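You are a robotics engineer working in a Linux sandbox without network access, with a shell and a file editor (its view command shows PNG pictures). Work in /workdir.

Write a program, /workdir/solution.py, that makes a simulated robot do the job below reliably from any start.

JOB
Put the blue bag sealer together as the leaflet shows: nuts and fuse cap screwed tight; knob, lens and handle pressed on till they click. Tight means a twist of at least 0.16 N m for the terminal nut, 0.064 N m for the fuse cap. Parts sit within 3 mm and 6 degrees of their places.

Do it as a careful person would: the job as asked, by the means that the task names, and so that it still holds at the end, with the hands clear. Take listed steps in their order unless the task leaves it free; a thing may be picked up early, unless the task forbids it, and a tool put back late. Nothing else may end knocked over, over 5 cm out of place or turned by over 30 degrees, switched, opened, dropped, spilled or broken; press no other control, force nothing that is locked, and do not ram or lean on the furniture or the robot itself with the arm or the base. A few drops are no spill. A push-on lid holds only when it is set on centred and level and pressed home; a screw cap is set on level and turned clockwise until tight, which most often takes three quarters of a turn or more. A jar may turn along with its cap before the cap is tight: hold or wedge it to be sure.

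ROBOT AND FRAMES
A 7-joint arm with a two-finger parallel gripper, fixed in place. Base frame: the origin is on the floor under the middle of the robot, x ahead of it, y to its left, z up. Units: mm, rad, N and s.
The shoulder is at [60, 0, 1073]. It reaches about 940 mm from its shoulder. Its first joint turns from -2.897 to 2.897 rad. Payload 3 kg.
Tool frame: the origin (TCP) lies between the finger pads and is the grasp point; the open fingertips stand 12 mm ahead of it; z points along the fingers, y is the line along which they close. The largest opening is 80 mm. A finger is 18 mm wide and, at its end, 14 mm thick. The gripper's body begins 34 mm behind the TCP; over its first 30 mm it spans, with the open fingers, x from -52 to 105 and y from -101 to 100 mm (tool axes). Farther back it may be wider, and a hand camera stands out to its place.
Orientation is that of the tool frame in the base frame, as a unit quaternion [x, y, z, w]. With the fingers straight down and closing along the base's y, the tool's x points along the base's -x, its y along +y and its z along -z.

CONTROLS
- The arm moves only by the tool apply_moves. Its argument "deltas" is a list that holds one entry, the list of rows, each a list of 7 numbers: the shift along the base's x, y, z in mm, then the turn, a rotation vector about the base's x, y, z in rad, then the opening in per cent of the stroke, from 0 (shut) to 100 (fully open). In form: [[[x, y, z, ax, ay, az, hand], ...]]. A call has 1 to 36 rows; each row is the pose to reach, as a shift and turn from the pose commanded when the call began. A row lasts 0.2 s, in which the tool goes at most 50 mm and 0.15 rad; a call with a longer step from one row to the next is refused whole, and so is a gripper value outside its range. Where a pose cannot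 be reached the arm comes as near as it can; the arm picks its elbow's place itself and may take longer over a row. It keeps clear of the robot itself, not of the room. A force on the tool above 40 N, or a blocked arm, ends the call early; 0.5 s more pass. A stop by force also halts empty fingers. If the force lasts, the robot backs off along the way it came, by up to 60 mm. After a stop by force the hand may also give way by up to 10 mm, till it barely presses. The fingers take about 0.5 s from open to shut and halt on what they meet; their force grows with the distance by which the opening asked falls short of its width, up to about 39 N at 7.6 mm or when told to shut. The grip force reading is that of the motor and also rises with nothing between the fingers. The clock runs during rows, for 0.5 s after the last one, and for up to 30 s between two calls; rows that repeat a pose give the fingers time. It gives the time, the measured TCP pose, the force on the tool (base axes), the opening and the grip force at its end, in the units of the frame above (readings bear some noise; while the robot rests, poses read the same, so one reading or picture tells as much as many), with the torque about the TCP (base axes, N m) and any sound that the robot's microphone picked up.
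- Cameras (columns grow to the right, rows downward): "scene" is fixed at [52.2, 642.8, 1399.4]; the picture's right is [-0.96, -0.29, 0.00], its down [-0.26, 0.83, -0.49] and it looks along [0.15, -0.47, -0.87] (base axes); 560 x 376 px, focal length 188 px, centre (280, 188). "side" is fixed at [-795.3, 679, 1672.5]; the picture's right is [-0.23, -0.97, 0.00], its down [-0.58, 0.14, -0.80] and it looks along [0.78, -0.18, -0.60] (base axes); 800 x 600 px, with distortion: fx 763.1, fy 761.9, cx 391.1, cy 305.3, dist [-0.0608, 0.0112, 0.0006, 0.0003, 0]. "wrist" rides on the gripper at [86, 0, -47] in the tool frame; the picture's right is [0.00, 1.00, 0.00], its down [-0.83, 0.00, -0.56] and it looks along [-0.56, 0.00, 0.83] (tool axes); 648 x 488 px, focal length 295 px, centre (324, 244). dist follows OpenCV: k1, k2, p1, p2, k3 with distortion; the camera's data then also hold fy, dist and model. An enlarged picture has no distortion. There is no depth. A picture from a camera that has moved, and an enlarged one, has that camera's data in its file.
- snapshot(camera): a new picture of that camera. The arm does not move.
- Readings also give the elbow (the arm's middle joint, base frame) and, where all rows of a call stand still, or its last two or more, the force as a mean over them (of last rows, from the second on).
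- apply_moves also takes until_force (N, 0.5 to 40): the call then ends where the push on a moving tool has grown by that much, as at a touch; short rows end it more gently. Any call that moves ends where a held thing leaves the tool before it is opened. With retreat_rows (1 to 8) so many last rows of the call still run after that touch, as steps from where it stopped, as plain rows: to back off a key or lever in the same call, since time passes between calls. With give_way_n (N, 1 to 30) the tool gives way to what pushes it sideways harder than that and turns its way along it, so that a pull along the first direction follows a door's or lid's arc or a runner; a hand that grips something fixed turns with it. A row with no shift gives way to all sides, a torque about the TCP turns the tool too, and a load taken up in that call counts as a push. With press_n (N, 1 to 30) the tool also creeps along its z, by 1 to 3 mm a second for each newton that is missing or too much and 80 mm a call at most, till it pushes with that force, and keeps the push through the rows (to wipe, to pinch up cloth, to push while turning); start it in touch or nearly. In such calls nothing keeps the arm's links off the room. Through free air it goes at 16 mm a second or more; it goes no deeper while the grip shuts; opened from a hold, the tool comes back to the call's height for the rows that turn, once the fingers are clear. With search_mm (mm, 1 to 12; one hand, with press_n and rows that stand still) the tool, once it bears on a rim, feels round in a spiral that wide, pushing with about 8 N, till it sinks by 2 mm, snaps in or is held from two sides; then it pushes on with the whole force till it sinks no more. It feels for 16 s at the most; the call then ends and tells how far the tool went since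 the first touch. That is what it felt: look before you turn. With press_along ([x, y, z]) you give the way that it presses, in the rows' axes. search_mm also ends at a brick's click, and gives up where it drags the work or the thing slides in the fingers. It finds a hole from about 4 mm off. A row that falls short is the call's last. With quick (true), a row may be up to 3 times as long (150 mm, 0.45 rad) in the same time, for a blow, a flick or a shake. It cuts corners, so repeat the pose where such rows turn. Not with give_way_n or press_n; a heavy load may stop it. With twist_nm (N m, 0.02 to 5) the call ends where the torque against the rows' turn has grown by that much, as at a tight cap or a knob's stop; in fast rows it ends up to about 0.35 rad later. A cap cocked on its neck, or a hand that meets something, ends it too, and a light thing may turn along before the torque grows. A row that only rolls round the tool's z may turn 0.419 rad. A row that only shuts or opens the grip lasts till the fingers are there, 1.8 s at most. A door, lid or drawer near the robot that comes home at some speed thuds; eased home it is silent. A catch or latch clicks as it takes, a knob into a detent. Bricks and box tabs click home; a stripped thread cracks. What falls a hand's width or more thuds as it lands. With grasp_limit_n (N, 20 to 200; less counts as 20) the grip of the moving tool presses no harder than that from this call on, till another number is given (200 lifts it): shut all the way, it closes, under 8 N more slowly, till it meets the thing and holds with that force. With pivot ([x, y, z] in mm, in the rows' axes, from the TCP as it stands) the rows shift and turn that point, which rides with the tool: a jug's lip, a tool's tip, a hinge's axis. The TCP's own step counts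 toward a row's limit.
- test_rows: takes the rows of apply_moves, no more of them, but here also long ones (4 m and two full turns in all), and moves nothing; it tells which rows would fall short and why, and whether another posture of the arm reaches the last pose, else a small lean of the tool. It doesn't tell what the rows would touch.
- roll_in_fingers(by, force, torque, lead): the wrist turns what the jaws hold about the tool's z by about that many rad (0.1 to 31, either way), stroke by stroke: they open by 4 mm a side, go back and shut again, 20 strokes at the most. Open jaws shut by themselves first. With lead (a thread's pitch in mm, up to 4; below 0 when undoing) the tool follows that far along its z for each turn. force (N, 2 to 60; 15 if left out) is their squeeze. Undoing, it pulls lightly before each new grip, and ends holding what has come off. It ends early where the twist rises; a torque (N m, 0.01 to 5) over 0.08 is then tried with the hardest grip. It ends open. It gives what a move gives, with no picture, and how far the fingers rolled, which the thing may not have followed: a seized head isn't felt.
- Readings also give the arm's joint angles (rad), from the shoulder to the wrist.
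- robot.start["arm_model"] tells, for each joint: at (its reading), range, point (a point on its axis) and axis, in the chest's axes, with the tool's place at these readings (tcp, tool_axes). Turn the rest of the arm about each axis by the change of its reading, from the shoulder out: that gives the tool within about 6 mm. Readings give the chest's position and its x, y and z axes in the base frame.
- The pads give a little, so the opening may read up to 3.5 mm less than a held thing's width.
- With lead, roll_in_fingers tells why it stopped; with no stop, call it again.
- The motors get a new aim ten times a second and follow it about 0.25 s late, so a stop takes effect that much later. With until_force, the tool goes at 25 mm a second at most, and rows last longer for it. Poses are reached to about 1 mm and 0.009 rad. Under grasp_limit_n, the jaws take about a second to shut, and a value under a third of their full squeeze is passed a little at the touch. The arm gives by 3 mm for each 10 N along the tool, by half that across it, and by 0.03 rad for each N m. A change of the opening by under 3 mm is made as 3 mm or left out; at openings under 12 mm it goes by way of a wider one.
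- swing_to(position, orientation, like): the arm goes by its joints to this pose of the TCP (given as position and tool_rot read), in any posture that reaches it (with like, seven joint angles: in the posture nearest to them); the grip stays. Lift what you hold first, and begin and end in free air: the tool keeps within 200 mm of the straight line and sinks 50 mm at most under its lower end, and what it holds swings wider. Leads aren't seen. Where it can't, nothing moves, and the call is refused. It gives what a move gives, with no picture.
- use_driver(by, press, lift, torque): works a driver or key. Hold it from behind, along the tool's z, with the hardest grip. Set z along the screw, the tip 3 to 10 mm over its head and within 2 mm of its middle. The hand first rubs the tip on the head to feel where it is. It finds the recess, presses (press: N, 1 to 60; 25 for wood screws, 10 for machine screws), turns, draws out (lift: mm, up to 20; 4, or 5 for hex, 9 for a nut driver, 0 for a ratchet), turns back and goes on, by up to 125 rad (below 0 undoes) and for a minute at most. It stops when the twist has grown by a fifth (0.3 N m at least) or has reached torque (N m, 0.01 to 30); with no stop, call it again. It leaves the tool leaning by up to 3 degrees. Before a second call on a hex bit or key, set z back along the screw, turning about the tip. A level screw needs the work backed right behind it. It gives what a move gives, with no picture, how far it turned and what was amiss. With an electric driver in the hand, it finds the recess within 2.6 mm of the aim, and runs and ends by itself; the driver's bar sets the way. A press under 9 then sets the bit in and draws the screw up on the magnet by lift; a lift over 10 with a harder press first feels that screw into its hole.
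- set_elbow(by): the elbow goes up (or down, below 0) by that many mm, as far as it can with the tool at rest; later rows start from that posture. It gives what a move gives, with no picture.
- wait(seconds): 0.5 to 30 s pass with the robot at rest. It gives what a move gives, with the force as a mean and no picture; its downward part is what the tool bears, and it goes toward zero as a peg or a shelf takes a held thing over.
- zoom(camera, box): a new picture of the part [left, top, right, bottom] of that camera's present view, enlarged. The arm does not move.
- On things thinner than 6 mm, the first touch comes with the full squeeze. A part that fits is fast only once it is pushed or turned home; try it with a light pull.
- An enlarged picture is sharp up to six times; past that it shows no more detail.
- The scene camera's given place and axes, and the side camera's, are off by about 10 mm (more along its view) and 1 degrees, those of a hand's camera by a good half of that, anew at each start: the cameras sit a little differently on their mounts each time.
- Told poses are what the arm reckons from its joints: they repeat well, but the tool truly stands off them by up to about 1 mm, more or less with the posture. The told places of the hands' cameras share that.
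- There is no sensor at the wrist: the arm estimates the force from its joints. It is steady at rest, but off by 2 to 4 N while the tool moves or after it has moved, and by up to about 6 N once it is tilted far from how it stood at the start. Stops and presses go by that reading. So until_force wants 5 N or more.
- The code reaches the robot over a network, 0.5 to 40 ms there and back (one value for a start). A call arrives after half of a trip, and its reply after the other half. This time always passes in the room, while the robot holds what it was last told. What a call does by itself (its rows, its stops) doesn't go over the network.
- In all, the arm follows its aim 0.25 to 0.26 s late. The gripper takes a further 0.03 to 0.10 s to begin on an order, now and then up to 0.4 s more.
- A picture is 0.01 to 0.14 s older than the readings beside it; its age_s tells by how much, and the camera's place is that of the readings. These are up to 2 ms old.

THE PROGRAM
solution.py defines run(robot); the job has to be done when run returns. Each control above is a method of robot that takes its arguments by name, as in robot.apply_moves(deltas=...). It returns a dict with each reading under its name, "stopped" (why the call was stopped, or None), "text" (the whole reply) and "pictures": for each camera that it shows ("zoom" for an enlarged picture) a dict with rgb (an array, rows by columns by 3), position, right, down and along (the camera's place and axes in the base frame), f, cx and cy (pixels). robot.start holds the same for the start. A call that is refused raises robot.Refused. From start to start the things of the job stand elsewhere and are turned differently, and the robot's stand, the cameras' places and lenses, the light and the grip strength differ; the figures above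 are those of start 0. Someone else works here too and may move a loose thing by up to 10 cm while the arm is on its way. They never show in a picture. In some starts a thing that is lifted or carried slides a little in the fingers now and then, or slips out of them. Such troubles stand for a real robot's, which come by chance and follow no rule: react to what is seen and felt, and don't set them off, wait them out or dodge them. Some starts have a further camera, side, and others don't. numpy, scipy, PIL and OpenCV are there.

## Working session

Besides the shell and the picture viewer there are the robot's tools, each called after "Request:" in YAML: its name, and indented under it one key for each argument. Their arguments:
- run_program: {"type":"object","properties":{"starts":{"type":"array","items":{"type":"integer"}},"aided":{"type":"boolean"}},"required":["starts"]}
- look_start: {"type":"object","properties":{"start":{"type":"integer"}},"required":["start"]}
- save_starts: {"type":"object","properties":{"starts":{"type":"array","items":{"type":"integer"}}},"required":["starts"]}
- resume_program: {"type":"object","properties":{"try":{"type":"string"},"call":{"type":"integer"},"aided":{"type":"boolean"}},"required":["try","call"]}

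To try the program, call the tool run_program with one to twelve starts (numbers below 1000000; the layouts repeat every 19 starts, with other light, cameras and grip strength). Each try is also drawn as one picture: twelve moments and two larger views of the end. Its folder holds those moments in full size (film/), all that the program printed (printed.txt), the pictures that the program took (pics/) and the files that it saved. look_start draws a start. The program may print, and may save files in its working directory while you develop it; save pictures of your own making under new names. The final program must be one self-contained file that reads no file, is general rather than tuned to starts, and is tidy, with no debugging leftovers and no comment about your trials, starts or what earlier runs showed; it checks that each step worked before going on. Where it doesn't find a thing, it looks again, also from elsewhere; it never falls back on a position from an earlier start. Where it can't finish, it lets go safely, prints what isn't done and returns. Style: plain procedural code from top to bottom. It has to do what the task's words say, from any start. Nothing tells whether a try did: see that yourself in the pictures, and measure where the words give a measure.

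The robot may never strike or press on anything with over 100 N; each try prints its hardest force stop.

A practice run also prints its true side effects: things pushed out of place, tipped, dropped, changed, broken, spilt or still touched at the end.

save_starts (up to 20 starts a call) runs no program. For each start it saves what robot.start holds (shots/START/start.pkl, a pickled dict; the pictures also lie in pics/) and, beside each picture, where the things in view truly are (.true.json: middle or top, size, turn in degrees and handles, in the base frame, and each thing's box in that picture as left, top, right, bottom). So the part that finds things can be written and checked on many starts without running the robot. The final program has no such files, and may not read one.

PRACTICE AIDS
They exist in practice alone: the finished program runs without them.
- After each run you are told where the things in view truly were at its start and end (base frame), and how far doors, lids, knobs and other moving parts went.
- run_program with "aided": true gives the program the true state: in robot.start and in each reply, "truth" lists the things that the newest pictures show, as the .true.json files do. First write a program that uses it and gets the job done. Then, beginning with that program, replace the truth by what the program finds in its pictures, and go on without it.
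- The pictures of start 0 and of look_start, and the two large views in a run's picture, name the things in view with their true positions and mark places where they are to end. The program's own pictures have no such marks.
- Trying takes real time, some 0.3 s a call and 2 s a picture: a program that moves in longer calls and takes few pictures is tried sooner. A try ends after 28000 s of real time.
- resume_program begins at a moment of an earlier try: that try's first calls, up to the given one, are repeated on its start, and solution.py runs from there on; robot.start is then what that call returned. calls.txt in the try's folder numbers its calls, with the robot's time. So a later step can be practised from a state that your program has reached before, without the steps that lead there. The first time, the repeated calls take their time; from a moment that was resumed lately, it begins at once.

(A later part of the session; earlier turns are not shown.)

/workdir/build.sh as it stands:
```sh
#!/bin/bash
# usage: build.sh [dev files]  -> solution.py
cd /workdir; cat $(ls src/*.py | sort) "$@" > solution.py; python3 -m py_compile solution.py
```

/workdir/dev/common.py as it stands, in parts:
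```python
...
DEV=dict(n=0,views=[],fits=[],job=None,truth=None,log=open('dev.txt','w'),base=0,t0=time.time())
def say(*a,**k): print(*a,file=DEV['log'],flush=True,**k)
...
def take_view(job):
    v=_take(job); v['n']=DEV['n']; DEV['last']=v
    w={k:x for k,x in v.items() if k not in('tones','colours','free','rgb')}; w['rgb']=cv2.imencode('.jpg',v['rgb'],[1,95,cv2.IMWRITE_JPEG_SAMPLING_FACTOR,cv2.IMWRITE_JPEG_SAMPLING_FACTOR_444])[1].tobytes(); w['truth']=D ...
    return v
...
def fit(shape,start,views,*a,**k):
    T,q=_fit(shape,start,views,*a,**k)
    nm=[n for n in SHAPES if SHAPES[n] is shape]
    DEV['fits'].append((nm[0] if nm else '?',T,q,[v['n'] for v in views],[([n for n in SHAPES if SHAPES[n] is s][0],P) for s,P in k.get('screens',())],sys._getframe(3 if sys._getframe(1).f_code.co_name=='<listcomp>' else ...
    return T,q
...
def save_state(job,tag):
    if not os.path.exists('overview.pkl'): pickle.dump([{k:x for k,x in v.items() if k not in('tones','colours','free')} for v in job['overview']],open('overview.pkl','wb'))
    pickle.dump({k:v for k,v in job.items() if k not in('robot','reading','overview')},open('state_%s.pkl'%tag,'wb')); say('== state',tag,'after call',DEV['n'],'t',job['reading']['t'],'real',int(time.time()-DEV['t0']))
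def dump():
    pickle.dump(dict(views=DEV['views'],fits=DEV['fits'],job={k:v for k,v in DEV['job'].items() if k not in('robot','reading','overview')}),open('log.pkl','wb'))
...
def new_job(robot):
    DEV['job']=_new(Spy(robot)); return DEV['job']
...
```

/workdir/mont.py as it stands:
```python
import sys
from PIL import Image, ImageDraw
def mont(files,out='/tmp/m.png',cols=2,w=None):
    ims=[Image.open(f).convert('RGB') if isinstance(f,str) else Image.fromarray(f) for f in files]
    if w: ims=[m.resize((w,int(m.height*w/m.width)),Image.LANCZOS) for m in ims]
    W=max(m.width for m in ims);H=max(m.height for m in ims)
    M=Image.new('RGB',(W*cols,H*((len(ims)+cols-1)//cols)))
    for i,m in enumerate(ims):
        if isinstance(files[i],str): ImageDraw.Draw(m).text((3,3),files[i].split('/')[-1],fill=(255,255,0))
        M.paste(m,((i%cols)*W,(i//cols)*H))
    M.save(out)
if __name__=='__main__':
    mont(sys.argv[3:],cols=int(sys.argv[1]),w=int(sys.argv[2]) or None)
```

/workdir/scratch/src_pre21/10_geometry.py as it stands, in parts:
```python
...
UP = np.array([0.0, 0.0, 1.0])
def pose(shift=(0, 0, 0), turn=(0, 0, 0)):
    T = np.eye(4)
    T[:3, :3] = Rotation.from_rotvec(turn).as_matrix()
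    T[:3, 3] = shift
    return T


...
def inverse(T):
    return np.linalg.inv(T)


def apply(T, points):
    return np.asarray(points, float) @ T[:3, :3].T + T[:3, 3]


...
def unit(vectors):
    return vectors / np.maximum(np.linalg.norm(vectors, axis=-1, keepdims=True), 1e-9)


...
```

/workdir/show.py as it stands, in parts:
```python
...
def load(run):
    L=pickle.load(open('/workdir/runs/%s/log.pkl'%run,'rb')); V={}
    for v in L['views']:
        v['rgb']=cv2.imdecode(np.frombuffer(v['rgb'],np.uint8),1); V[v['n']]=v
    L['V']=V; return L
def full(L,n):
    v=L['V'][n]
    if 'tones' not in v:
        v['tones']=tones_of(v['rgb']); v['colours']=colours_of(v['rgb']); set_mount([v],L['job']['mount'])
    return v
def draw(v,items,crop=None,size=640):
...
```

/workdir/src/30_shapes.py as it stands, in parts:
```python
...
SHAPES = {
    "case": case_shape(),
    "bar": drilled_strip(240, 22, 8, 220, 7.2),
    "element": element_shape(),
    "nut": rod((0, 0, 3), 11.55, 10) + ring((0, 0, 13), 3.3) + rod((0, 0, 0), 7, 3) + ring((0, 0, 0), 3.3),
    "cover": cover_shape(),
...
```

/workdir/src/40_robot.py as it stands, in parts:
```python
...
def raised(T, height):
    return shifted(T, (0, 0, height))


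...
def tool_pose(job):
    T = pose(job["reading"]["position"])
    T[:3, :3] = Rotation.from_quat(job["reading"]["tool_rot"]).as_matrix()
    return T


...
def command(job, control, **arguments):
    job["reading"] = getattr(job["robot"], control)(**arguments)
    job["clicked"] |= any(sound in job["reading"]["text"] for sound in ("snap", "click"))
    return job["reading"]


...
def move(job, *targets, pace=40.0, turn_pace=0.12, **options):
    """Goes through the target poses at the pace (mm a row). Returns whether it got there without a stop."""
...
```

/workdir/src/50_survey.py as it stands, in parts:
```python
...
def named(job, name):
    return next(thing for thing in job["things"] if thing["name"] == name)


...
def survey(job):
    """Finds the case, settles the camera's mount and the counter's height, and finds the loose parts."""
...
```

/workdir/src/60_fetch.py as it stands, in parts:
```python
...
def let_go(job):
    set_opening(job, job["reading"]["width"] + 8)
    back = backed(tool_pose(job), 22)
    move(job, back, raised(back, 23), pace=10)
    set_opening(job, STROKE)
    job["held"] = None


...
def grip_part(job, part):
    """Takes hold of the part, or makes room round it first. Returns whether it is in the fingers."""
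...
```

```bash
cd /workdir && awk '/## timer knob/,0' runs/029_start114/dev.txt | cut -c1-200 | sed -n 40,75p; cat show.py | head -50; ls runs/029_start114/ runs/029_start114/film
```

```text
  !! SET_DOWN at [ 280.8 -180.3   31. ] hand z [0.05, -0.01, -1.0] slant 0.01 low 15.1
   choice [ 0.  0. 15.] direct cost 1 lean/roll -0.00 0.00 pitch -0.00 head 2.69 swing 0.0 gap 2.9 low 8.0 0.4s
  #419 apply {} [ 280.3 -182.6  155.1] F [0.7, 2.4, -1.0] w 79.5 | heard: thud, thud, thud
   look#420 False 0.29 0.30 0.30 [ 0. -0.  0.] [0 0 0] at [ 280.3 -182.9    4.8] [   0    2 1120]
  grip False w 79.5 force 0.1 at [ 280.3 -182.6  155.1 heading 2.69 wrist 0.74
  !! LOOK_FOR timer knob
   hunt [422, 424, 426] [ 280.3 -182.9    0. ] 70 -> 0.32 [ 303.7 -233.1   14. ] [-1195 -1217 -1194] slant 1.57 6.9s
   hunt [428, 430, 432] [ 303.5 -224.6   14. ] 14 -> 0.19 [ 306.  -207.6   15.1] [ 1111 -1268  1110] slant 1.57 4.8s
   hunt [422, 424, 426] [ 280.3 -182.9    0. ] 170 -> 0.32 [ 303.7 -233.1   14. ] [-1195 -1217 -1194] slant 1.57 11.4s
   hunt [434, 436, 438] [ 303.5 -224.6   14. ] 14 -> 0.24 [ 290.6 -213.3   21.6] [1977 -441 1977] slant 1.57 3.1s
   hunt [422, 424, 426] [ 280.3 -182.9    0. ] 170 -> 0.32 [ 303.7 -233.1   14. ] [-1195 -1217 -1194] slant 1.57 12.8s
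   hunt [440, 442, 444] [ 303.5 -224.6   14. ] 14 -> 0.07 [ 306.2 -207.7   15.5] [ 1102 -1273  1101] slant 1.57 7.1s
   case#454 True 0.70 0.70 [ 0.4  0.8 -0.2] [ 0  0 -2]
  spotted [('tray', None), ('rack', (-380, -58, 0, -0.05)), ('stand', None), ('knob', None), ('lens', None), ('arm', (-92, -126, 0, -0.17)), ('pin', None), ('handle', None)]
   hunt [458, 460, 456] [-480 -130    0] 170 -> 0.30 [-544.9 -174.5   10.3] [2083 -270 2083] slant 1.57 4.5s
   hunt [460, 456, 458] [-240 -130    0] 170 -> 0.35 [-388.  -155.8   15.4] [ 1180 -1227  1179] slant 1.57 6.2s
   hunt [454, 452, 450] [   0 -130    0] 170 -> 0.37 [ 2.6 25.2 83.2] [-1212 -1207 -1210] slant 1.57 5.2s
   hunt [448, 446, 452] [ 240 -130    0] 170 -> 0.29 [ 133.  -210.1    0.4] [0 0 0] slant 0.00 5.7s
   hunt [446, 448, 452] [ 480 -130    0] 170 -> 0.30 [ 522.2 -101.1    9. ] [ -801 -1418  -799] slant 1.57 3.7s
   hunt [458, 460, 456] [-480   80    0] 170 -> 0.39 [-629.7   23.4   15.3] [3142    0    0] slant 3.14 3.5s
   hunt [456, 460, 458] [-240   80    0] 170 -> 0.35 [-247.7   44.4    9.9] [ 1003 -1327  1002] slant 1.57 5.7s
   hunt [450, 454, 456] [ 0 80  0] 170 -> 0.48 [-14.3  -3.3  82.5] [ 1216 -1203  1215] slant 1.57 5.3s
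   hunt [448, 450, 452] [240  80   0] 170 -> 0.36 [149.3  11.5  83.9] [0 0 0] slant 0.00 4.8s
   hunt [446, 452, 448] [480  80   0] 170 -> 0.28 [531.2 -63.5  13.9] [-3142     0     0] slant 3.14 3.4s
   hunt [462, 464, 466] [-14.2 -11.8  82.5] 14 -> 0.34 [-11.7 -17.9  79.7] [-1110 -1100 -1278] slant 1.43 5.1s
  #467 apply {} [-394.6    4.   176.3] F [-0.7, 0.5, -0.1] w 79.5 | out of reach, approached as far as the arm can: row 12 (row 12: the arm is stretched; short by 30.0 mm and 0.087 rad)
  #469 apply {} [-405.1    0.2  176.6] F [1.0, -0.4, -0.6] w 79.5 | out of reach, approached as far as the arm can: row 1 (row 1: the arm is stretched; short by 26.0 mm and 0.052 rad)
  #471 apply {} [-406.    -0.4  176.5] F [-0.1, -0.5, -0.7] w 79.5 | out of reach, approached as far as the arm can: row 1 (row 1: the arm is stretched; short by 21.0 mm and 0.105 rad)
   hunt [468, 470, 472] [-629.7   23.4    6.8] 14 -> 0.36 [-626.4   22.9   18.1] [3142    0    0] slant 3.14 3.2s
   hunt [474, 476, 478] [ 2.6 33.7 83.2] 14 -> 0.44 [-10.1  38.   78. ] [ 1333 -1334  1121] slant 1.74 5.0s
  found [-10.1  38.   78. ] [ 1333 -1334  1121]
   TRUE timer knob [ 404.5 -586.8 -691.9] yaw -85 tilt 174 [-702. -682.]
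   choice [9.5 0.  8.3] !! REGRASP cost 73 lean/roll 1.21 0.00 pitch -0.53 head 1.57 swing 0.0 gap 0.4 low 71.0 0.2s
   look#480 True 0.39 0.23 0.45 [ 0.   0.9 -1.8] [ 23 -69  -5] at [-11.   39.9  78.3] [ 1402 -1370  1099]
   choice [9.5 0.  7.7] !! REGRASP cost 74 lean/roll 1.28 0.00 pitch -0.53 head 1.59 swing 0.0 gap 1.0 low 70.8 0.2s
   look#482 False 0.29 0.26 0.24 [-0. -0.  0.] [0 0 0] at [-11.   39.9  78.3] [ 1402 -1370  1099]
import sys,pickle,cv2,numpy as np,glob
exec(''.join(open(f).read() for f in sorted(glob.glob('/workdir/src/*.py'))))
from mont import mont
def load(run):
    L=pickle.load(open('/workdir/runs/%s/log.pkl'%run,'rb')); V={}
    for v in L['views']:
        v['rgb']=cv2.imdecode(np.frombuffer(v['rgb'],np.uint8),1); V[v['n']]=v
    L['V']=V; return L
def full(L,n):
    v=L['V'][n]
    if 'tones' not in v:
        v['tones']=tones_of(v['rgb']); v['colours']=colours_of(v['rgb']); set_mount([v],L['job']['mount'])
    return v
def draw(v,items,crop=None,size=640):
    pts=[seen_edges(v,SHAPES[n],T,1.0,sc)['pixels'] for n,T,sc in items]
    H,W=v['rgb'].shape[:2]; x0,y0,x1,y1=0,0,W,H
    if crop and len(pts) and len(pts[-1]):
        c=(pts[-1].min(0)+pts[-1].max(0))/2; h=max(45,(pts[-1].max(0)-pts[-1].min(0)).max()/2+15)
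        x0,y0=int(max(0,c[0]-h*1.33)),int(max(0,c[1]-h)); x1,y1=int(min(W,c[0]+h*1.33)),int(min(H,c[1]+h))
    s=min(size/(x1-x0),size*.753/(y1-y0)); im=cv2.resize(v['rgb'][y0:y1,x0:x1],None,fx=s,fy=s,interpolation=cv2.INTER_CUBIC)
    for k,p in enumerate(pts):
        for q in (p+.5-(x0,y0))*s: cv2.circle(im,(int(q[0]),int(q[1])),0 if s<1.5 else 1,[(0,255,0),(255,0,255),(255,255,0),(0,255,255)][k%4],-1)
    cv2.putText(im,str(v['n']),(5,18),0,.6,(255,255,0),2); return im
if __name__=='__main__':
    L=load(sys.argv[1]); out=[]
    for a in sys.argv[2:]:
        n,*nm=a.split(':'); v=full(L,int(n))
        F=[f for f in L['fits'] if f[3][-1]==int(n) and f[0]!='?' and (not nm or f[0]==nm[0])][-3:]
        print(n,[(f[0],round(f[2],2),f[5]) for f in F])
        out.append(draw(v,[(f[0],f[1],[(SHAPES[s],P) for s,P in f[4]]) for f in F],bool(nm)))
    mont(out,cols=2)
runs/029_start114/:
calls.txt
dev.txt
film
film.png
log.pkl
overview.pkl
pics
printed.txt
solution.py
state_0.pkl
state_1.pkl
state_2.pkl
state_3.pkl
state_4.pkl
state_5.pkl
state_6.pkl
state_7.pkl
state_8.pkl
state_9.pkl

runs/029_start114/film:
00_0s.png
01_57s.png
02_84s.png
03_114s.png
04_146s.png
05_318s.png
06_419s.png
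07_609s.png
08_757s.png
09_962s.png
10_1197s.png
11_1480s.png
```

View /workdir/runs/029_start114/film.png

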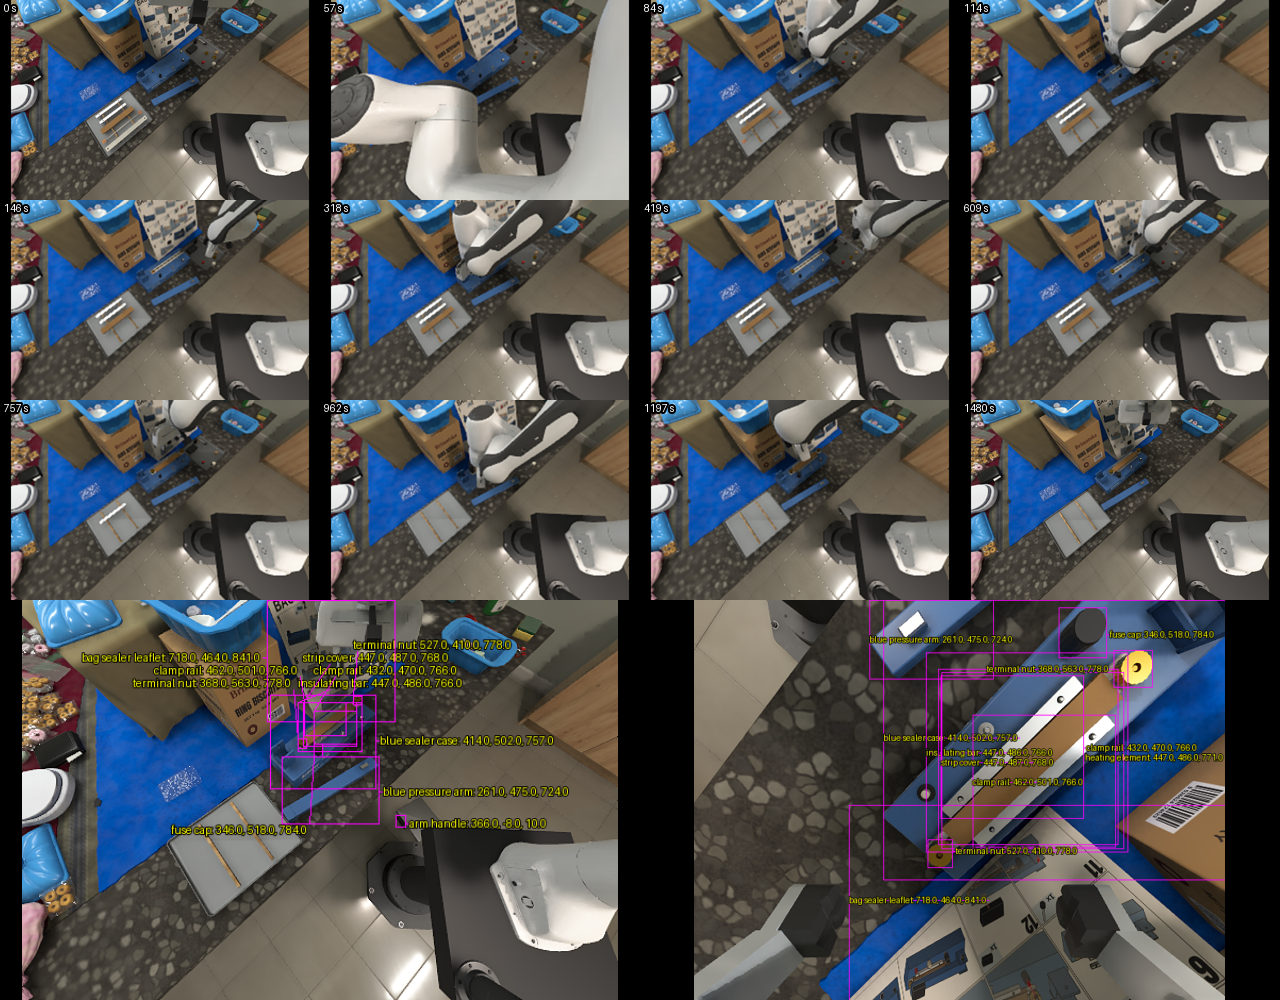

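```bash
cd /workdir && grep -n "tray#" runs/*/dev.txt | head -20; cat > scratch/t_tray.py <<'E'
from show import *
np.set_printoptions(suppress=True,precision=1,linewidth=200)
ims=[]
for run,k,a,b in [x.split(',') for x in sys.argv[1:]]:
    L=load(run); job=pickle.load(open('/workdir/runs/%s/state_%s.pkl'%(run,k),'rb'))
    va,vb=full(L,int(a)),full(L,int(b)); tray=named(job,'tray')['pose']; part=job['parts'][int(k)]
    fr=(2,2,.3,.001,.001,.01)
    T0,s0=fit(SHAPES['tray'],tray,[va],fr)
    T1,s1=fit(SHAPES['tray'],T0,[vb],fr)
    rise=vb['tool'][2,3]-va['tool'][2,3]
    out=[]
    own=apply(inverse(T0),part['pose'][:3,3])
    for f in (0,.25,.5,.75,1):
        away=-unit(own*(abs(own)==abs(own).max())); ax=np.cross(away,UP)*-1
        T=raised(T0@pose(own,ax*f*rise/230)@pose(-own),rise)
        T2,s2=fit(SHAPES['tray'],T,[vb],(2,2,1,.01,.01,.01)); out.append(round(s2,2))
        if f==1: TT=T2
    print(run,'rise',round(rise,1),'own',own,round(s0,2),round(s1,2),out)
    ims+=[draw(va,[('tray',T0,[])],size=480),draw(vb,[('tray',T1,[]),('tray',TT,[])],size=480)]
mont(ims,cols=2)
E
./py scratch/t_tray.py 029_start114,9,368,370
```

```text
runs/025_start0/dev.txt:260:   tray#362 0.49
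runs/025_start31/dev.txt:201:   tray#277 0.81
runs/025_start31/dev.txt:202:   tray#279 0.80
runs/025_start31/dev.txt:265:   tray#378 0.66
runs/025_start31/dev.txt:266:   tray#380 0.81
runs/025_start54/dev.txt:93:   tray#140 0.91
runs/025_start54/dev.txt:94:   tray#142 0.87
runs/025_start55/dev.txt:59:   tray#82 0.87
runs/025_start55/dev.txt:60:   tray#84 0.85
runs/025_start55/dev.txt:223:   tray#298 0.82
runs/025_start55/dev.txt:224:   tray#300 0.70
runs/025_start60/dev.txt:222:   tray#297 0.76
runs/025_start60/dev.txt:223:   tray#299 0.83
runs/025_start60/dev.txt:268:   tray#368 0.86
runs/025_start60/dev.txt:269:   tray#370 0.88
runs/025_start62/dev.txt:273:   tray#376 0.85
runs/025_start62/dev.txt:274:   tray#378 0.87
runs/025_start63/dev.txt:53:   tray#76 0.62
runs/025_start63/dev.txt:54:   tray#78 0.78
runs/025_start63/dev.txt:294:   tray#398 0.74
029_start114 rise 18.5 own [ -28.9 -114.2    5.4] 0.53 0.35 [0.42, 0.49, 0.56, 0.56, 0.62]
```

View /tmp/m.png

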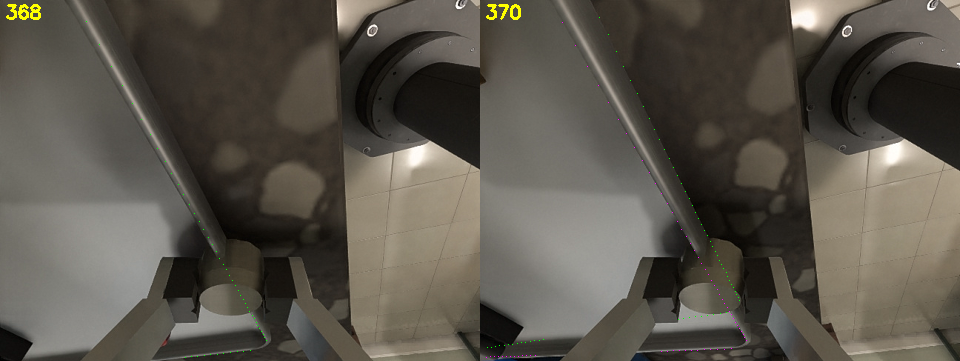

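```bash
cd /workdir && sed -n 252,266p runs/025_start0/dev.txt | cut -c1-200; ls runs | head -40 | tr '\n' ' '; cat dev/exp3.py | head -45
```

```text
   TRUE fuse cap [-60.  -36.3  82.2] yaw -51 tilt 0 [68. 95.]
== state 9 after call 354 t 989.1 real 756
## timer knob
   choice [ 0.  0. 15.] direct cost 1 lean/roll -0.00 0.00 pitch -0.00 head 2.88 swing 0.0 gap 4.8 low 7.9 0.4s
   look#356 True 0.77 0.77 0.77 [0.1 0.5 0. ] [0 0 0] at [ 281.9 -160.1    4.4] [ 1  2 -4]
   choice [ 0.  0. 15.] direct cost 1 lean/roll -0.00 0.00 pitch -0.00 head 2.88 swing 0.0 gap 5.0 low 7.9 0.3s
   look#358 True 0.75 0.75 0.73 [ 0.  -0.  -0.2] [0 0 0] at [ 281.9 -160.1    4.3] [ 1  2 -4]
  grip True w 24.1 force 38.9 at [ 282.1 -160.5   19.6 heading 2.88 wrist 0.88
   tray#362 0.49
   held#364 True 0.57 0.57 [-0.6 -0.   0.1] [8 2 0] w 24.1
  #365 apply {} [127.5 -82.   85.6] F [-1.0, -1.5, -0.4] w 0.0 | stopped in row 20: the held thing left the tool; the commanded pose is now the measured one
   transport False [127.5 -82.   85.6] 6.1s
  !! LOOK_FOR timer knob
   case#372 True 0.53 0.78 [-4.8  7.2 -0.3] [ 0  0 46]
   hunt [370, 372, 374] [127.8 -82.2   0. ] 70 -> 0.69 [ 149.5 -130.8    4.3] [0 0 0] slant 0.00 6.4s
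002_start6 003_start0 004_start0 005_start20 005_start22 005_start29 005_start34 005_start35 005_start37 006_start0 007_start0 008_start0 009_start0 010_start0 011_start0 012_start0 013_start0 014_start0 015_start0 016_start0 017_start1 017_start2 017_start3 017_start4 018_start3 019_start10 019_start11 019_start5 019_start7 019_start8 019_start9 020_start10 020_start11 020_start12 020_start13 020_start16 020_start18 020_start5 020_start7 020_start8 def fetch_and_bring(job,part,off):
    print('##',part['label'])
    ok=grip_part(job,part); print('  gripped',ok,job['reading']['width'])
    move(job,raised(tool_pose(job),25),pace=8)
    hand=shifted(seat_for(job,part,job['held']),job['case'][:3,:3]@off)@inverse(job['held'])
    travel(job,raised(hand,10)); line_up(job,part,off); truth(job,part['name'])
def release(job,part):
    set_opening(job,job['reading']['width']+8); move(job,raised(tool_pose(job),45),pace=10); job['opening']=100.;stay(job,3)
    v=take_view(job); see_case(job,v); seat=job['case']@part['seat']
    T,q=pin_down(part['name'],seat,[v],(0,0,14),0); print('  result %.2f'%q,rel(T,seat)); part['pose']=T;part['done']=True; truth(job,part['name'])
def run(robot):
    job=resume(robot,'006_start0/state_2b.pkl'); job['opening']=31/.8; P=job['parts']
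    P[2]['pose']=job['case']@P[2]['seat'];P[2]['done']=True
    def tn(tag,name):
        take_view(job); t=[t for t in DEV['truth'] if t['name']==name][0]; r=job['reading']; print(tag,t['yaw'],t['foot_top_z'][0]-702,'heading %.1f'%np.degrees(heading_of(tool_pose(job))),'grip',r['finger_force'],r['width'],'Mz',r['ft_torque'][2])
    try:
        for part,h,rel_h in ((P[4],14,0),(P[5],16,5.5),(P[6],16,5.5)):
            fetch_and_bring(job,part,(0,0,h))
            move(job,raised(tool_pose(job),rel_h-h),pace=3,until_force=TOUCH)
            v=take_view(job); see_held(job,part,v); print(rel(v['tool']@job['held'],job['case']@part['seat']))
            release(job,part)
        save_state(job,'7')
        part=P[7]; fetch_and_bring(job,part,(0,0,22))
        move(job,raised(tool_pose(job),-22.5),pace=2,until_force=6); take_view(job); truth(job,'fuse'); release(job,part)
        save_state(job,'8')
        part=P[8]; fetch_and_bring(job,part,(0,0,38))
        move(job,raised(tool_pose(job),-38),pace=2,until_force=6); tn('cap','fuse cap');truth(job,'cap','fuse')
        save_state(job,'8b')
        for k in range(3):
            r=command(job,'roll_in_fingers',by=10,force=15,torque=0.1,lead=1.5); tn('cap','fuse cap')
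            if r['stopped']: break
        release(job,part); save_state(job,'9')
        for part in P[9:11]:
            fetch_and_bring(job,part,(0,0,15))
            move(job,raised(tool_pose(job),-16),pace=2,until_force=6); take_view(job); truth(job,part['name'])
            for f in (10,15,20,25,30):
                r=stay(job,5,press_n=f); take_view(job); truth(job,part['name'])
                if 'click' in r['text']: break
            release(job,part)
        save_state(job,'11')
    finally: dump()
```

```bash
cd /workdir && cat > scratch/t_knob.py <<'E'
import pickle,sys,numpy as np
np.set_printoptions(suppress=True,precision=1,linewidth=200)
for run in sys.argv[1:]:
    L=pickle.load(open('/workdir/runs/%s/log.pkl'%run,'rb')); last=None
    for v in L['views']:
        tr=v.get('truth') or []
        k=[t for t in tr if t['name']=='timer knob']; y=[t for t in tr if t['name']=='knob tray']
        if k and y:
            k,y=k[0],y[0]; a=np.radians(y['yaw']); d=np.array(k['centre'])-y['centre']
            row=(round(d[0]*np.cos(a)+d[1]*np.sin(a)),round(-d[0]*np.sin(a)+d[1]*np.cos(a)),round(d[2]),round(k['yaw']-y['yaw']),k['tilt'],y['tilt'])
            if row!=last: print(run,v['n'],row)
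            last=row
print(k,y)
E
./py scratch/t_knob.py 029_start114 025_start0 | head -60; for r in 011 012 013; do echo == $r; cut -c1-200 runs/${r}_start0/printed.txt | tail -22; done
```

```text
029_start114 4 (-31, -113, 3, -109, 0, 0)
029_start114 368 (-32, -114, 3, -109, 0, 0)
029_start114 370 (-31, -113, 10, -109, 3, 4)
029_start114 378 (-31, -113, 4, -108, 1, 0)
029_start114 384 (-30, -114, 4, -108, 1, 0)
029_start114 386 (-32, -113, 10, -109, 3, 4)
029_start114 392 (-32, -113, 4, 251, 1, 0)
029_start114 411 (-30, -113, 12, 252, 5, 5)
025_start0 2 (-30, -114, 3, -109, 0, 0)
025_start0 306 (-31, -113, 3, -109, 0, 0)
025_start0 364 (-31, -114, 9, -108, 2, 3)
025_start0 370 (-32, -114, 4, 251, 1, 0)
025_start0 389 (-31, -113, 10, 251, 4, 5)
[{'name': 'timer knob', 'centre': [173.0, -110.0, 57.0], 'size': [25.0, 25.0, 17.0], 'yaw': -158.0, 'tilt': 166, 'foot_top_z': [45.0, 69.0]}] []
== 011
   TRUE knob tray [312.16 -45.85   9.77] yaw 2 tilt 0 [ 0. 20.] {}
  #10 apply {} [ 284.88 -161.05   20.97] F [-1.0, 1.0, -3.4] M [-0.08, -0.14, 0.01] w 23.4 | 
   TRUE timer knob [ 285.01 -160.9    15.67] yaw -107 tilt 0 [ 7. 24.] {}
   TRUE knob tray [311.49 -46.59  10.76] yaw 2 tilt 1 [ 0. 22.] {}
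  #12 apply {} [ 285.01 -160.91   23.87] F [-1.0, 1.1, -4.0] M [-0.28, 0.0, -0.11] w 23.4 | 
   TRUE timer knob [ 285.01 -160.9    17.67] yaw -107 tilt 1 [10. 27.] {}
   TRUE knob tray [311.49 -46.59  12.76] yaw 2 tilt 1 [ 0. 25.] {}
  #14 apply {} [ 285.09 -160.98   27.67] F [-0.5, 1.4, -4.3] M [-0.09, 0.16, -0.13] w 23.4 | 
   TRUE timer knob [ 285.01 -160.91   21.67] yaw -107 tilt 1 [13. 31.] {}
   TRUE knob tray [311.49 -46.59  14.76] yaw 2 tilt 2 [ 0. 30.] {}
  #16 apply {} [ 285.46 -161.33   33.37] F [0.4, -0.5, -4.8] M [0.16, 0.29, -0.08] w 23.4 | 
   TRUE timer knob [ 285.75 -161.59   27.67] yaw -106 tilt 2 [19. 37.] {}
   TRUE knob tray [310.81 -47.33  18.76] yaw 2 tilt 3 [ 0. 37.] {}
  #18 apply {} [ 285.1  -161.13   38.47] F [0.2, -0.2, -5.4] M [0.05, 0.34, -0.12] w 23.4 | 
   TRUE timer knob [ 285.02 -160.92   32.67] yaw -106 tilt 4 [23. 42.] {}
   TRUE knob tray [310.08 -46.66  21.77] yaw 2 tilt 5 [ 0. 44.] {}
  #20 apply {} [ 285.46 -161.06   48.97] F [1.5, -0.1, -4.8] M [-0.01, 0.23, -0.12] w 23.4 | 
   TRUE timer knob [ 285.02 -160.93   42.67] yaw -106 tilt 6 [33. 53.] {}
   TRUE knob tray [308.67 -46.72  28.77] yaw 3 tilt 7 [ 1. 58.] {}
  #22 apply {} [ 285.31 -160.93   58.97] F [-0.6, 0.6, -3.0] M [0.05, 0.04, -0.05] w 23.4 | 
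   TRUE timer knob [ 285.03 -160.94   52.67] yaw -106 tilt 6 [43. 64.] {}
   TRUE knob tray [308.67 -46.73  38.77] yaw 3 tilt 8 [ 9. 69.] {}
== 012
  #15 apply {} [ 285.52 -157.84   20.57] F [-1.2, -1.7, 4.8] M [0.89, -0.85, -0.28] w 24.4 | 
   TRUE timer knob [ 285.63 -158.75   13.67] yaw -106 tilt 1 [ 5. 23.] {}
   TRUE knob tray [310.69 -44.5    9.77] yaw 3 tilt 0 [ 0. 20.] {}
  #17 apply {} [ 285.52 -159.61   19.37] F [0.8, 0.7, 6.6] M [0.11, -0.32, 0.12] w 23.4 | 
   TRUE timer knob [ 285.69 -160.17   13.67] yaw -106 tilt 1 [ 5. 22.] {}
   TRUE knob tray [310.69 -44.5    9.77] yaw 3 tilt 0 [ 0. 20.] {}
twist
  #19 apply {} [ 285.06 -160.27   18.67] F [-0.1, 0.4, 12.4] M [0.28, -0.19, 0.48] w 23.8 | 
   TRUE timer knob [ 285.69 -160.17   13.67] yaw -107 tilt 1 [ 5. 22.] {}
   TRUE knob tray [311.43 -45.17   9.77] yaw 2 tilt 0 [ 0. 20.] {}
  #21 apply {} [ 285.09 -161.11   17.47] F [-0.2, 1.3, 12.1] M [0.19, -0.09, 0.51] w 24.1 | 
   TRUE timer knob [ 285.74 -161.58   13.67] yaw -107 tilt 1 [ 5. 22.] {}
   TRUE knob tray [312.9  -46.53   9.76] yaw 1 tilt 0 [ 0. 20.] {}
  #23 apply {} [ 286.44 -161.27   17.17] F [0.3, 2.6, 11.5] M [0.33, -0.07, -0.28] w 23.4 | 
   TRUE timer knob [ 285.74 -161.58   13.67] yaw -107 tilt 1 [ 5. 22.] {}
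   TRUE knob tray [312.9  -46.53   9.76] yaw 1 tilt 0 [ 0. 20.] {}
  #25 apply {} [ 286.37 -161.2    17.07] F [-0.3, -2.0, 11.4] M [0.29, -0.25, -0.21] w 23.8 | 
   TRUE timer knob [ 285.74 -161.58   13.67] yaw -107 tilt 1 [ 5. 22.] {}
   TRUE knob tray [312.9  -46.53   9.76] yaw 1 tilt 0 [ 0. 20.] {}
  #27 apply {} [ 284.82 -161.41   16.77] F [-1.4, -4.2, 11.8] M [0.37, -0.09, 0.23] w 23.4 | 
   TRUE timer knob [ 285.74 -161.58   12.67] yaw -107 tilt 0 [ 5. 22.] {}
   TRUE knob tray [312.9  -46.53   9.76] yaw 1 tilt 0 [ 0. 20.] {}
== 013
  #2 apply {'until_force': 8} [ 284.79 -160.7    18.07] F [0.7, -0.7, 0.0] M [0.22, 0.01, -0.05] w 34.3 | 
grip F [1.1, -0.9, 0.3] M [ 0.22 -0.19  0.01] w 23.4 knob [488.0, 176.0, 715.0] -154.0 0 [ 5. 22.] tray [590.0, 234.0, 712.0] -45.0 0 [ 0. 20.]
0.1 F [-0.3, -1.2, -2.6] M [ 0.05 -0.33 -0.01] w 23.4 knob [488.0, 176.0, 718.0] -154.0 2 [ 6. 25.] tray [591.0, 233.0, 715.0] -46.0 2 [ 0. 26.]
0.2 F [0.3, -1.6, -0.1] M [ 0.08 -0.59  0.13] w 23.8 knob [488.0, 176.0, 719.0] -155.0 4 [ 7. 27.] tray [591.0, 233.0, 717.0] -46.0 3 [ 0. 30.]
-0.1 F [-1.8, -0.7, -0.4] M [ 0.64  0.31 -0.15] w 23.4 knob [489.0, 176.0, 718.0] -155.0 0 [ 7. 24.] tray [593.0, 232.0, 714.0] -47.0 1 [ 0. 23.]
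-0.2 F [0.8, 2.0, 1.6] M [ 0.95  0.75 -0.25] w 23.8 knob [489.0, 175.0, 718.0] -155.0 1 [ 7. 25.] tray [593.0, 231.0, 714.0] -46.0 1 [ 0. 23.]
0.2 F [1.3, -2.4, -2.4] M [-0.19 -0.49 -0.02] w 23.4 knob [486.0, 176.0, 716.0] -157.0 1 [ 5. 22.] tray [592.0, 228.0, 712.0] -48.0 0 [ 0. 20.]
-0.2 F [-2.1, -0.1, 0.5] M [0.51 0.3  0.21] w 23.8 knob [488.0, 176.0, 716.0] -157.0 1 [ 5. 23.] tray [594.0, 229.0, 712.0] -48.0 0 [ 0. 20.]
0 F [0.3, 0.0, -1.7] M [ 0.19 -0.12  0.01] w 23.4 knob [488.0, 176.0, 716.0] -157.0 0 [ 5. 22.] tray [594.0, 227.0, 712.0] -49.0 0 [ 0. 20.]
  #20 apply {'until_force': 8} [ 285.21 -160.68   18.07] F [-0.4, -0.6, -0.4] M [0.22, -0.02, 0.15] w 34.3 | 
grip F [-1.7, -0.5, -0.1] M [ 0.25 -0.04 -0.05] w 23.8 knob [488.0, 176.0, 716.0] -157.0 0 [ 5. 22.] tray [594.0, 228.0, 712.0] -49.0 0 [ 0. 20.]
0.1 F [-1.5, 0.6, -2.2] M [ 0.42 -0.22  0.13] w 23.8 knob [488.0, 176.0, 718.0] -157.0 1 [ 7. 25.] tray [594.0, 228.0, 714.0] -49.0 1 [ 0. 24.]
0.2 F [-1.5, -2.8, 1.6] M [ 0.85 -0.54  0.26] w 23.8 knob [488.0, 176.0, 720.0] -157.0 5 [ 8. 27.] tray [594.0, 228.0, 718.0] -48.0 3 [ 0. 32.]
-0.1 F [-0.4, -0.3, 0.1] M [-0.21  0.04 -0.15] w 23.8 knob [489.0, 175.0, 716.0] -155.0 1 [ 5. 23.] tray [592.0, 232.0, 712.0] -46.0 0 [ 0. 21.]
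-0.2 F [0.7, 0.4, 0.0] M [-0.44  0.26  0.03] w 24.1 knob [489.0, 176.0, 718.0] -155.0 2 [ 7. 25.] tray [592.0, 232.0, 714.0] -46.0 1 [ 0. 23.]
0.2 F [-1.9, -1.7, 1.3] M [ 0.86 -0.37 -0.23] w 23.8 knob [488.0, 177.0, 716.0] -152.0 1 [ 5. 23.] tray [588.0, 238.0, 712.0] -43.0 0 [ 0. 21.]
-0.2 F [-2.6, -0.6, -1.6] M [-0.41  0.16  0.35] w 23.8 knob [488.0, 176.0, 716.0] -151.0 1 [ 5. 23.] tray [588.0, 238.0, 712.0] -43.0 0 [ 0. 21.]
0 F [-2.5, -2.0, -0.2] M [-0.   -0.33  0.1 ] w 23.4 knob [488.0, 176.0, 716.0] -151.0 1 [ 5. 22.] tray [588.0, 238.0, 712.0] -43.0 0 [ 0. 20.]
```

```bash
cd /workdir && cat > dev/exp8.py <<'E'

def run(robot):
    job=new_job(robot); part=job['parts'][9]
    def tk(tag):
        v=take_view(job); tr=DEV['truth']; r=job['reading']
        k=[t for t in tr if t['name']=='timer knob']; y=[t for t in tr if t['name']=='knob tray']
        s=''
        if k: s+=' knob %s tilt %s yaw %s z %s'%(k[0]['centre'],k[0]['tilt'],k[0]['yaw'],np.array(k[0]['foot_top_z'])-702)
        if y: s+=' tray %s tilt %s yaw %s z %s'%(y[0]['centre'],y[0]['tilt'],y[0]['yaw'],np.array(y[0]['foot_top_z'])-702)
        R=job['case'][:3,:3].T
        print(tag,'t',int(r['t']),'F',R@r['wrist_force'],'M',(R@r['ft_torque']).round(2).tolist(),'w',r['width'],'z %.1f'%(r['position'][2]-702),s,flush=True)
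    def hold(tag,n):
        for i in range(n):
            for _ in range(4): command(job,'wait',seconds=30)
            tk(tag)
    try:
        survey(job); save_state(job,'s'); grip_part(job,part); tk('grip'); save_state(job,'g'); start=tool_pose(job)
        move(job,raised(start,8),pace=3); tk('up'); hold('hang',4)
        move(job,raised(start,-3),pace=3); tk('down')
        foot=job['case']@pose(apply(inverse(job['case']),start[:3,3])*(1,1,0)+(0,0,9))
        for turn in ((-.12,0,0),(0,.2,0)):
            T=foot@pose(turn=turn)@inverse(foot)@raised(start,-3)
            move(job,T,pace=2,turn_pace=.03); tk('pry'); hold('pry',3)
            move(job,raised(start,-3),pace=2,turn_pace=.03); tk('back')
        let_go(job); tk('end')
    except Exception: say(traceback.format_exc()); raise
    finally: dump()
E
./build.sh dev/common.py dev/exp8.py
```

```text
(no output)
```

Request:
run_program:
  starts: [0]
  aided: true

```text
start 0: the program ran to its end; ended at 1300 s after 94 calls; force stops 0; side effects: none; picture: runs/030_start0/film.png
truly, at the start (base frame, mm): blue sealer case middle [415.0, 491.0, 757.0], turned -47.0 degrees; insulating bar middle [45.0, 660.0, 718.0], turned -46.0 degrees; heating element middle [75.0, 689.0, 715.0], turned -46.0 degrees; clamp rail middle [139.0, 750.0, 718.0], turned -46.0 degrees; clamp rail middle [168.0, 778.0, 718.0], turned -46.0 degrees; strip cover middle [107.0, 720.0, 719.0], turned -46.0 degrees; ceramic fuse middle [584.0, 143.0, 722.0], turned -45.0 degrees; blue pressure arm middle [281.0, 419.0, 724.0], turned -58.0 degrees; hinge pin middle [672.0, 231.0, 720.0], turned -45.0 degrees; terminal nut middle [575.0, 211.0, 712.0], turned 85.0 degrees; terminal nut middle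 [544.0, 160.0, 712.0], turned -108.0 degrees; fuse cap middle [672.0, 279.0, 719.0], turned -53.0 degrees; timer knob middle [489.0, 176.0, 715.0], turned -154.0 degrees; lamp lens middle [502.0, 239.0, 713.0], turned 150.0 degrees; arm handle middle [605.0, 308.0, 716.0], turned -45.0 degrees; knob tray middle [591.0, 235.0, 712.0], turned -45.0 degrees
truly, at the end (base frame, mm): blue sealer case middle [415.0, 491.0, 757.0], turned -47.0 degrees; insulating bar middle [45.0, 660.0, 718.0], turned -46.0 degrees; heating element middle [75.0, 689.0, 715.0], turned -46.0 degrees; clamp rail middle [139.0, 750.0, 718.0], turned -46.0 degrees; clamp rail middle [168.0, 778.0, 718.0], turned -46.0 degrees; strip cover middle [107.0, 720.0, 719.0], turned -46.0 degrees; ceramic fuse middle [581.0, 142.0, 722.0], turned -36.0 degrees; blue pressure arm middle [281.0, 419.0, 724.0], turned -58.0 degrees; hinge pin middle [666.0, 227.0, 725.0], turned -40.0 degrees; terminal nut middle [572.0, 209.0, 712.0], turned 85.0 degrees; terminal nut middle [540.0, 159.0, 712.0], turned -108.0 degrees; fuse cap middle [669.0, 278.0, 719.0], turned -54.0 degrees; timer knob middle [487.0, 175.0, 717.0], turned -154.0 degrees; lamp lens middle [499.0, 238.0, 713.0], turned 150.0 degrees; arm handle middle [602.0, 307.0, 716.0], turned -45.0 degrees; knob tray middle [588.0, 234.0, 712.0], turned -45.0 degrees
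F [-0.7 -0.5 -3.2] M [0.35, -0.14, 0.01] w 24.1 z 27.7  knob [489.0, 176.0, 722.0] tilt 1 yaw -154.0 z [12. 29.] tray [591.0, 234.0, 714.0] tilt 1 yaw -45.0 z [ 0. 24.]
hang t 553 F [-0.8 -0.5 -3.3] M [0.36, -0.13, 0.02] w 24.1 z 27.7  knob [489.0, 176.0, 722.0] tilt 1 yaw -154.0 z [12. 29.] tray [592.0, 235.0, 713.0] tilt 1 yaw -45.0 z [ 0. 23.]
down t 554 F [-0.8 -4.8 13.6] M [0.3, -0.01, 0.1] w 24.1 z 24.9  knob [489.0, 176.0, 720.0] tilt 1 yaw -154.0 z [ 9. 26.] tray [591.0, 235.0, 712.0] tilt 0 yaw -45.0 z [ 0. 20.]
pry t 556 F [ -2.1 -10.1  27.9] M [0.16, 0.04, 0.37] w 24.4 z 22.0  knob [490.0, 177.0, 719.0] tilt 4 yaw -154.0 z [ 8. 27.] tray [592.0, 235.0, 712.0] tilt 0 yaw -45.0 z [ 0. 20.]
pry t 678 F [-0.8 -1.6 16.1] M [0.63, 0.15, 0.49] w 24.4 z 18.7  knob [492.0, 177.0, 717.0] tilt 2 yaw -154.0 z [ 6. 24.] tray [593.0, 236.0, 712.0] tilt 0 yaw -45.0 z [ 0. 20.]
pry t 800 F [-0.6 -1.5 16.1] M [0.62, 0.15, 0.46] w 24.4 z 18.7  knob [492.0, 177.0, 717.0] tilt 3 yaw -154.0 z [ 5. 24.] tray [594.0, 236.0, 712.0] tilt 0 yaw -45.0 z [ 0. 20.]
pry t 922 F [-0.6 -1.6 16.4] M [0.64, 0.13, 0.47] w 24.4 z 18.7  knob [492.0, 177.0, 717.0] tilt 5 yaw -154.0 z [ 5. 25.] tray [594.0, 236.0, 712.0] tilt 0 yaw -45.0 z [ 0. 20.]
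back t 924 F [ 1.8  6.4 15.9] M [-0.13, 0.34, 0.17] w 24.1 z 17.9  knob [491.0, 177.0, 717.0] tilt 5 yaw -154.0 z [ 5. 24.] tray [593.0, 235.0, 712.0] tilt 0 yaw -45.0 z [ 0. 20.]
pry t 926 F [-1.9  4.6 18.3] M [0.55, -0.38, 0.13] w 24.1 z 18.0  knob [490.0, 175.0, 717.0] tilt 5 yaw -153.0 z [ 5. 24.] tray [591.0, 235.0, 712.0] tilt 0 yaw -45.0 z [ 0. 20.]
pry t 1048 F [-1.   4.7 18.8] M [0.51, -0.28, 0.22] w 24.1 z 18.1  knob [490.0, 175.0, 717.0] tilt 5 yaw -153.0 z [ 5. 25.] tray [591.0, 235.0, 712.0] tilt 0 yaw -45.0 z [ 0. 20.]
pry t 1170 F [-1.7  3.5 18.5] M [0.47, -0.3, 0.26] w 24.1 z 18.2  knob [490.0, 175.0, 717.0] tilt 6 yaw -153.0 z [ 5. 25.] tray [591.0, 235.0, 712.0] tilt 0 yaw -45.0 z [ 0. 20.]
pry t 1292 F [-1.5  3.3 18.7] M [0.49, -0.3, 0.26] w 24.1 z 18.2  knob [490.0, 175.0, 717.0] tilt 6 yaw -153.0 z [ 4. 25.] tray [591.0, 235.0, 712.0] tilt 0 yaw -45.0 z [ 0. 20.]
back t 1295 F [ 5.4  4.1 15. ] M [0.19, 0.21, 0.12] w 24.1 z 18.3  knob [489.0, 175.0, 716.0] tilt 5 yaw -153.0 z [ 5. 24.] tray [591.0, 235.0, 712.0] tilt 0 yaw -45.0 z [ 0. 20.]
end t 1300 F [-1.3  1.6 -0.7] M [-0.03, -0.04, 0.02] w 79.9 z 54.5  knob [487.0, 175.0, 717.0] tilt 5 yaw -154.0 z [ 5. 24.] tray [588.0, 234.0, 712.0] tilt 0 yaw -45.0 z [ 0. 20.]
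```

```bash
cd /workdir; cut -c1-220 runs/030_start0/printed.txt | head -8; cat runs/030_start0/dev.txt | cut -c1-150 | head -14
```

```text
grip t 63 F [-1.6 -1.1  0.5] M [0.37, -0.16, 0.13] w 24.1 z 20.8  knob [489.0, 176.0, 715.0] tilt 0 yaw -154.0 z [ 5. 22.] tray [591.0, 235.0, 712.0] tilt 0 yaw -45.0 z [ 0. 20.]
up t 65 F [-1.1 -0.9 -4.8] M [0.04, -0.12, 0.01] w 24.1 z 27.2  knob [489.0, 176.0, 722.0] tilt 1 yaw -154.0 z [11. 29.] tray [591.0, 235.0, 715.0] tilt 2 yaw -45.0 z [ 0. 26.]
hang t 187 F [-0.8 -0.5 -3.4] M [0.3, -0.13, 0.0] w 24.1 z 27.6  knob [489.0, 176.0, 722.0] tilt 2 yaw -154.0 z [11. 29.] tray [591.0, 235.0, 715.0] tilt 1 yaw -45.0 z [ 0. 26.]
hang t 309 F [-0.7 -0.3 -3.3] M [0.32, -0.12, 0.0] w 24.1 z 27.7  knob [489.0, 176.0, 722.0] tilt 2 yaw -154.0 z [11. 29.] tray [591.0, 235.0, 714.0] tilt 1 yaw -45.0 z [ 0. 25.]
hang t 431 F [-0.7 -0.5 -3.2] M [0.35, -0.14, 0.01] w 24.1 z 27.7  knob [489.0, 176.0, 722.0] tilt 1 yaw -154.0 z [12. 29.] tray [591.0, 234.0, 714.0] tilt 1 yaw -45.0 z [ 0. 24.]
hang t 553 F [-0.8 -0.5 -3.3] M [0.36, -0.13, 0.02] w 24.1 z 27.7  knob [489.0, 176.0, 722.0] tilt 1 yaw -154.0 z [12. 29.] tray [592.0, 235.0, 713.0] tilt 1 yaw -45.0 z [ 0. 23.]
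down t 554 F [-0.8 -4.8 13.6] M [0.3, -0.01, 0.1] w 24.1 z 24.9  knob [489.0, 176.0, 720.0] tilt 1 yaw -154.0 z [ 9. 26.] tray [591.0, 235.0, 712.0] tilt 0 yaw -45.0 z [ 0. 20.]
pry t 556 F [ -2.1 -10.1  27.9] M [0.16, 0.04, 0.37] w 24.4 z 22.0  knob [490.0, 177.0, 719.0] tilt 4 yaw -154.0 z [ 8. 27.] tray [592.0, 235.0, 712.0] tilt 0 yaw -45.0 z [ 0. 20.]
  spotted [('tray', (308, -45, 0, 0.04)), ('rack', (-377, -73, 0, 0.02)), ('stand', (371, -112, 4, 0.03)), ('bar', (-375, -158, 12, 0.02)), ('element'
== state s after call 20 t 33.4 real 41
   choice [ 0.  0. 15.] direct cost 1 lean/roll -0.00 0.00 pitch -0.00 head 2.88 swing 0.0 gap 4.8 low 8.4 0.2s
   look#22 True 0.81 0.81 0.81 [-0.3 -0.1 -0. ] [0 0 0] at [ 281.6 -159.8    5.5] [0 0 0]
   choice [ 0.  0. 15.] direct cost 1 lean/roll -0.00 0.00 pitch -0.00 head 2.88 swing 0.0 gap 4.6 low 8.4 0.2s
   look#24 True 0.78 0.78 0.76 [0.2 0.1 0.4] [0 0 0] at [ 281.8 -159.7    5.9] [0 0 0]
  grip True w 24.1 force 39.4 at [ 281.7 -159.6   21.3 heading 2.87 wrist 0.87
== state g after call 28 t 63.6 real 52
  #31 wait {'seconds': 30} [ 281.9 -159.3   27.9] F [-1.0, 0.3, -4.3] w 24.1 | 
  #32 wait {'seconds': 30} [ 282.  -159.2   28. ] F [-1.1, 0.1, -4.0] w 24.1 | 
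  #33 wait {'seconds': 30} [ 282.  -159.2   28.1] F [-1.1, 0.2, -3.7] w 24.1 | 
  #34 wait {'seconds': 30} [ 282.  -159.2   28.1] F [-0.9, 0.3, -3.4] w 24.1 | 
  #36 wait {'seconds': 30} [ 282.  -159.2   28.1] F [-0.9, 0.3, -3.4] w 24.1 | 
  #37 wait {'seconds': 30} [ 282.  -159.2   28.1] F [-1.0, 0.0, -3.4] w 24.1 | 
```

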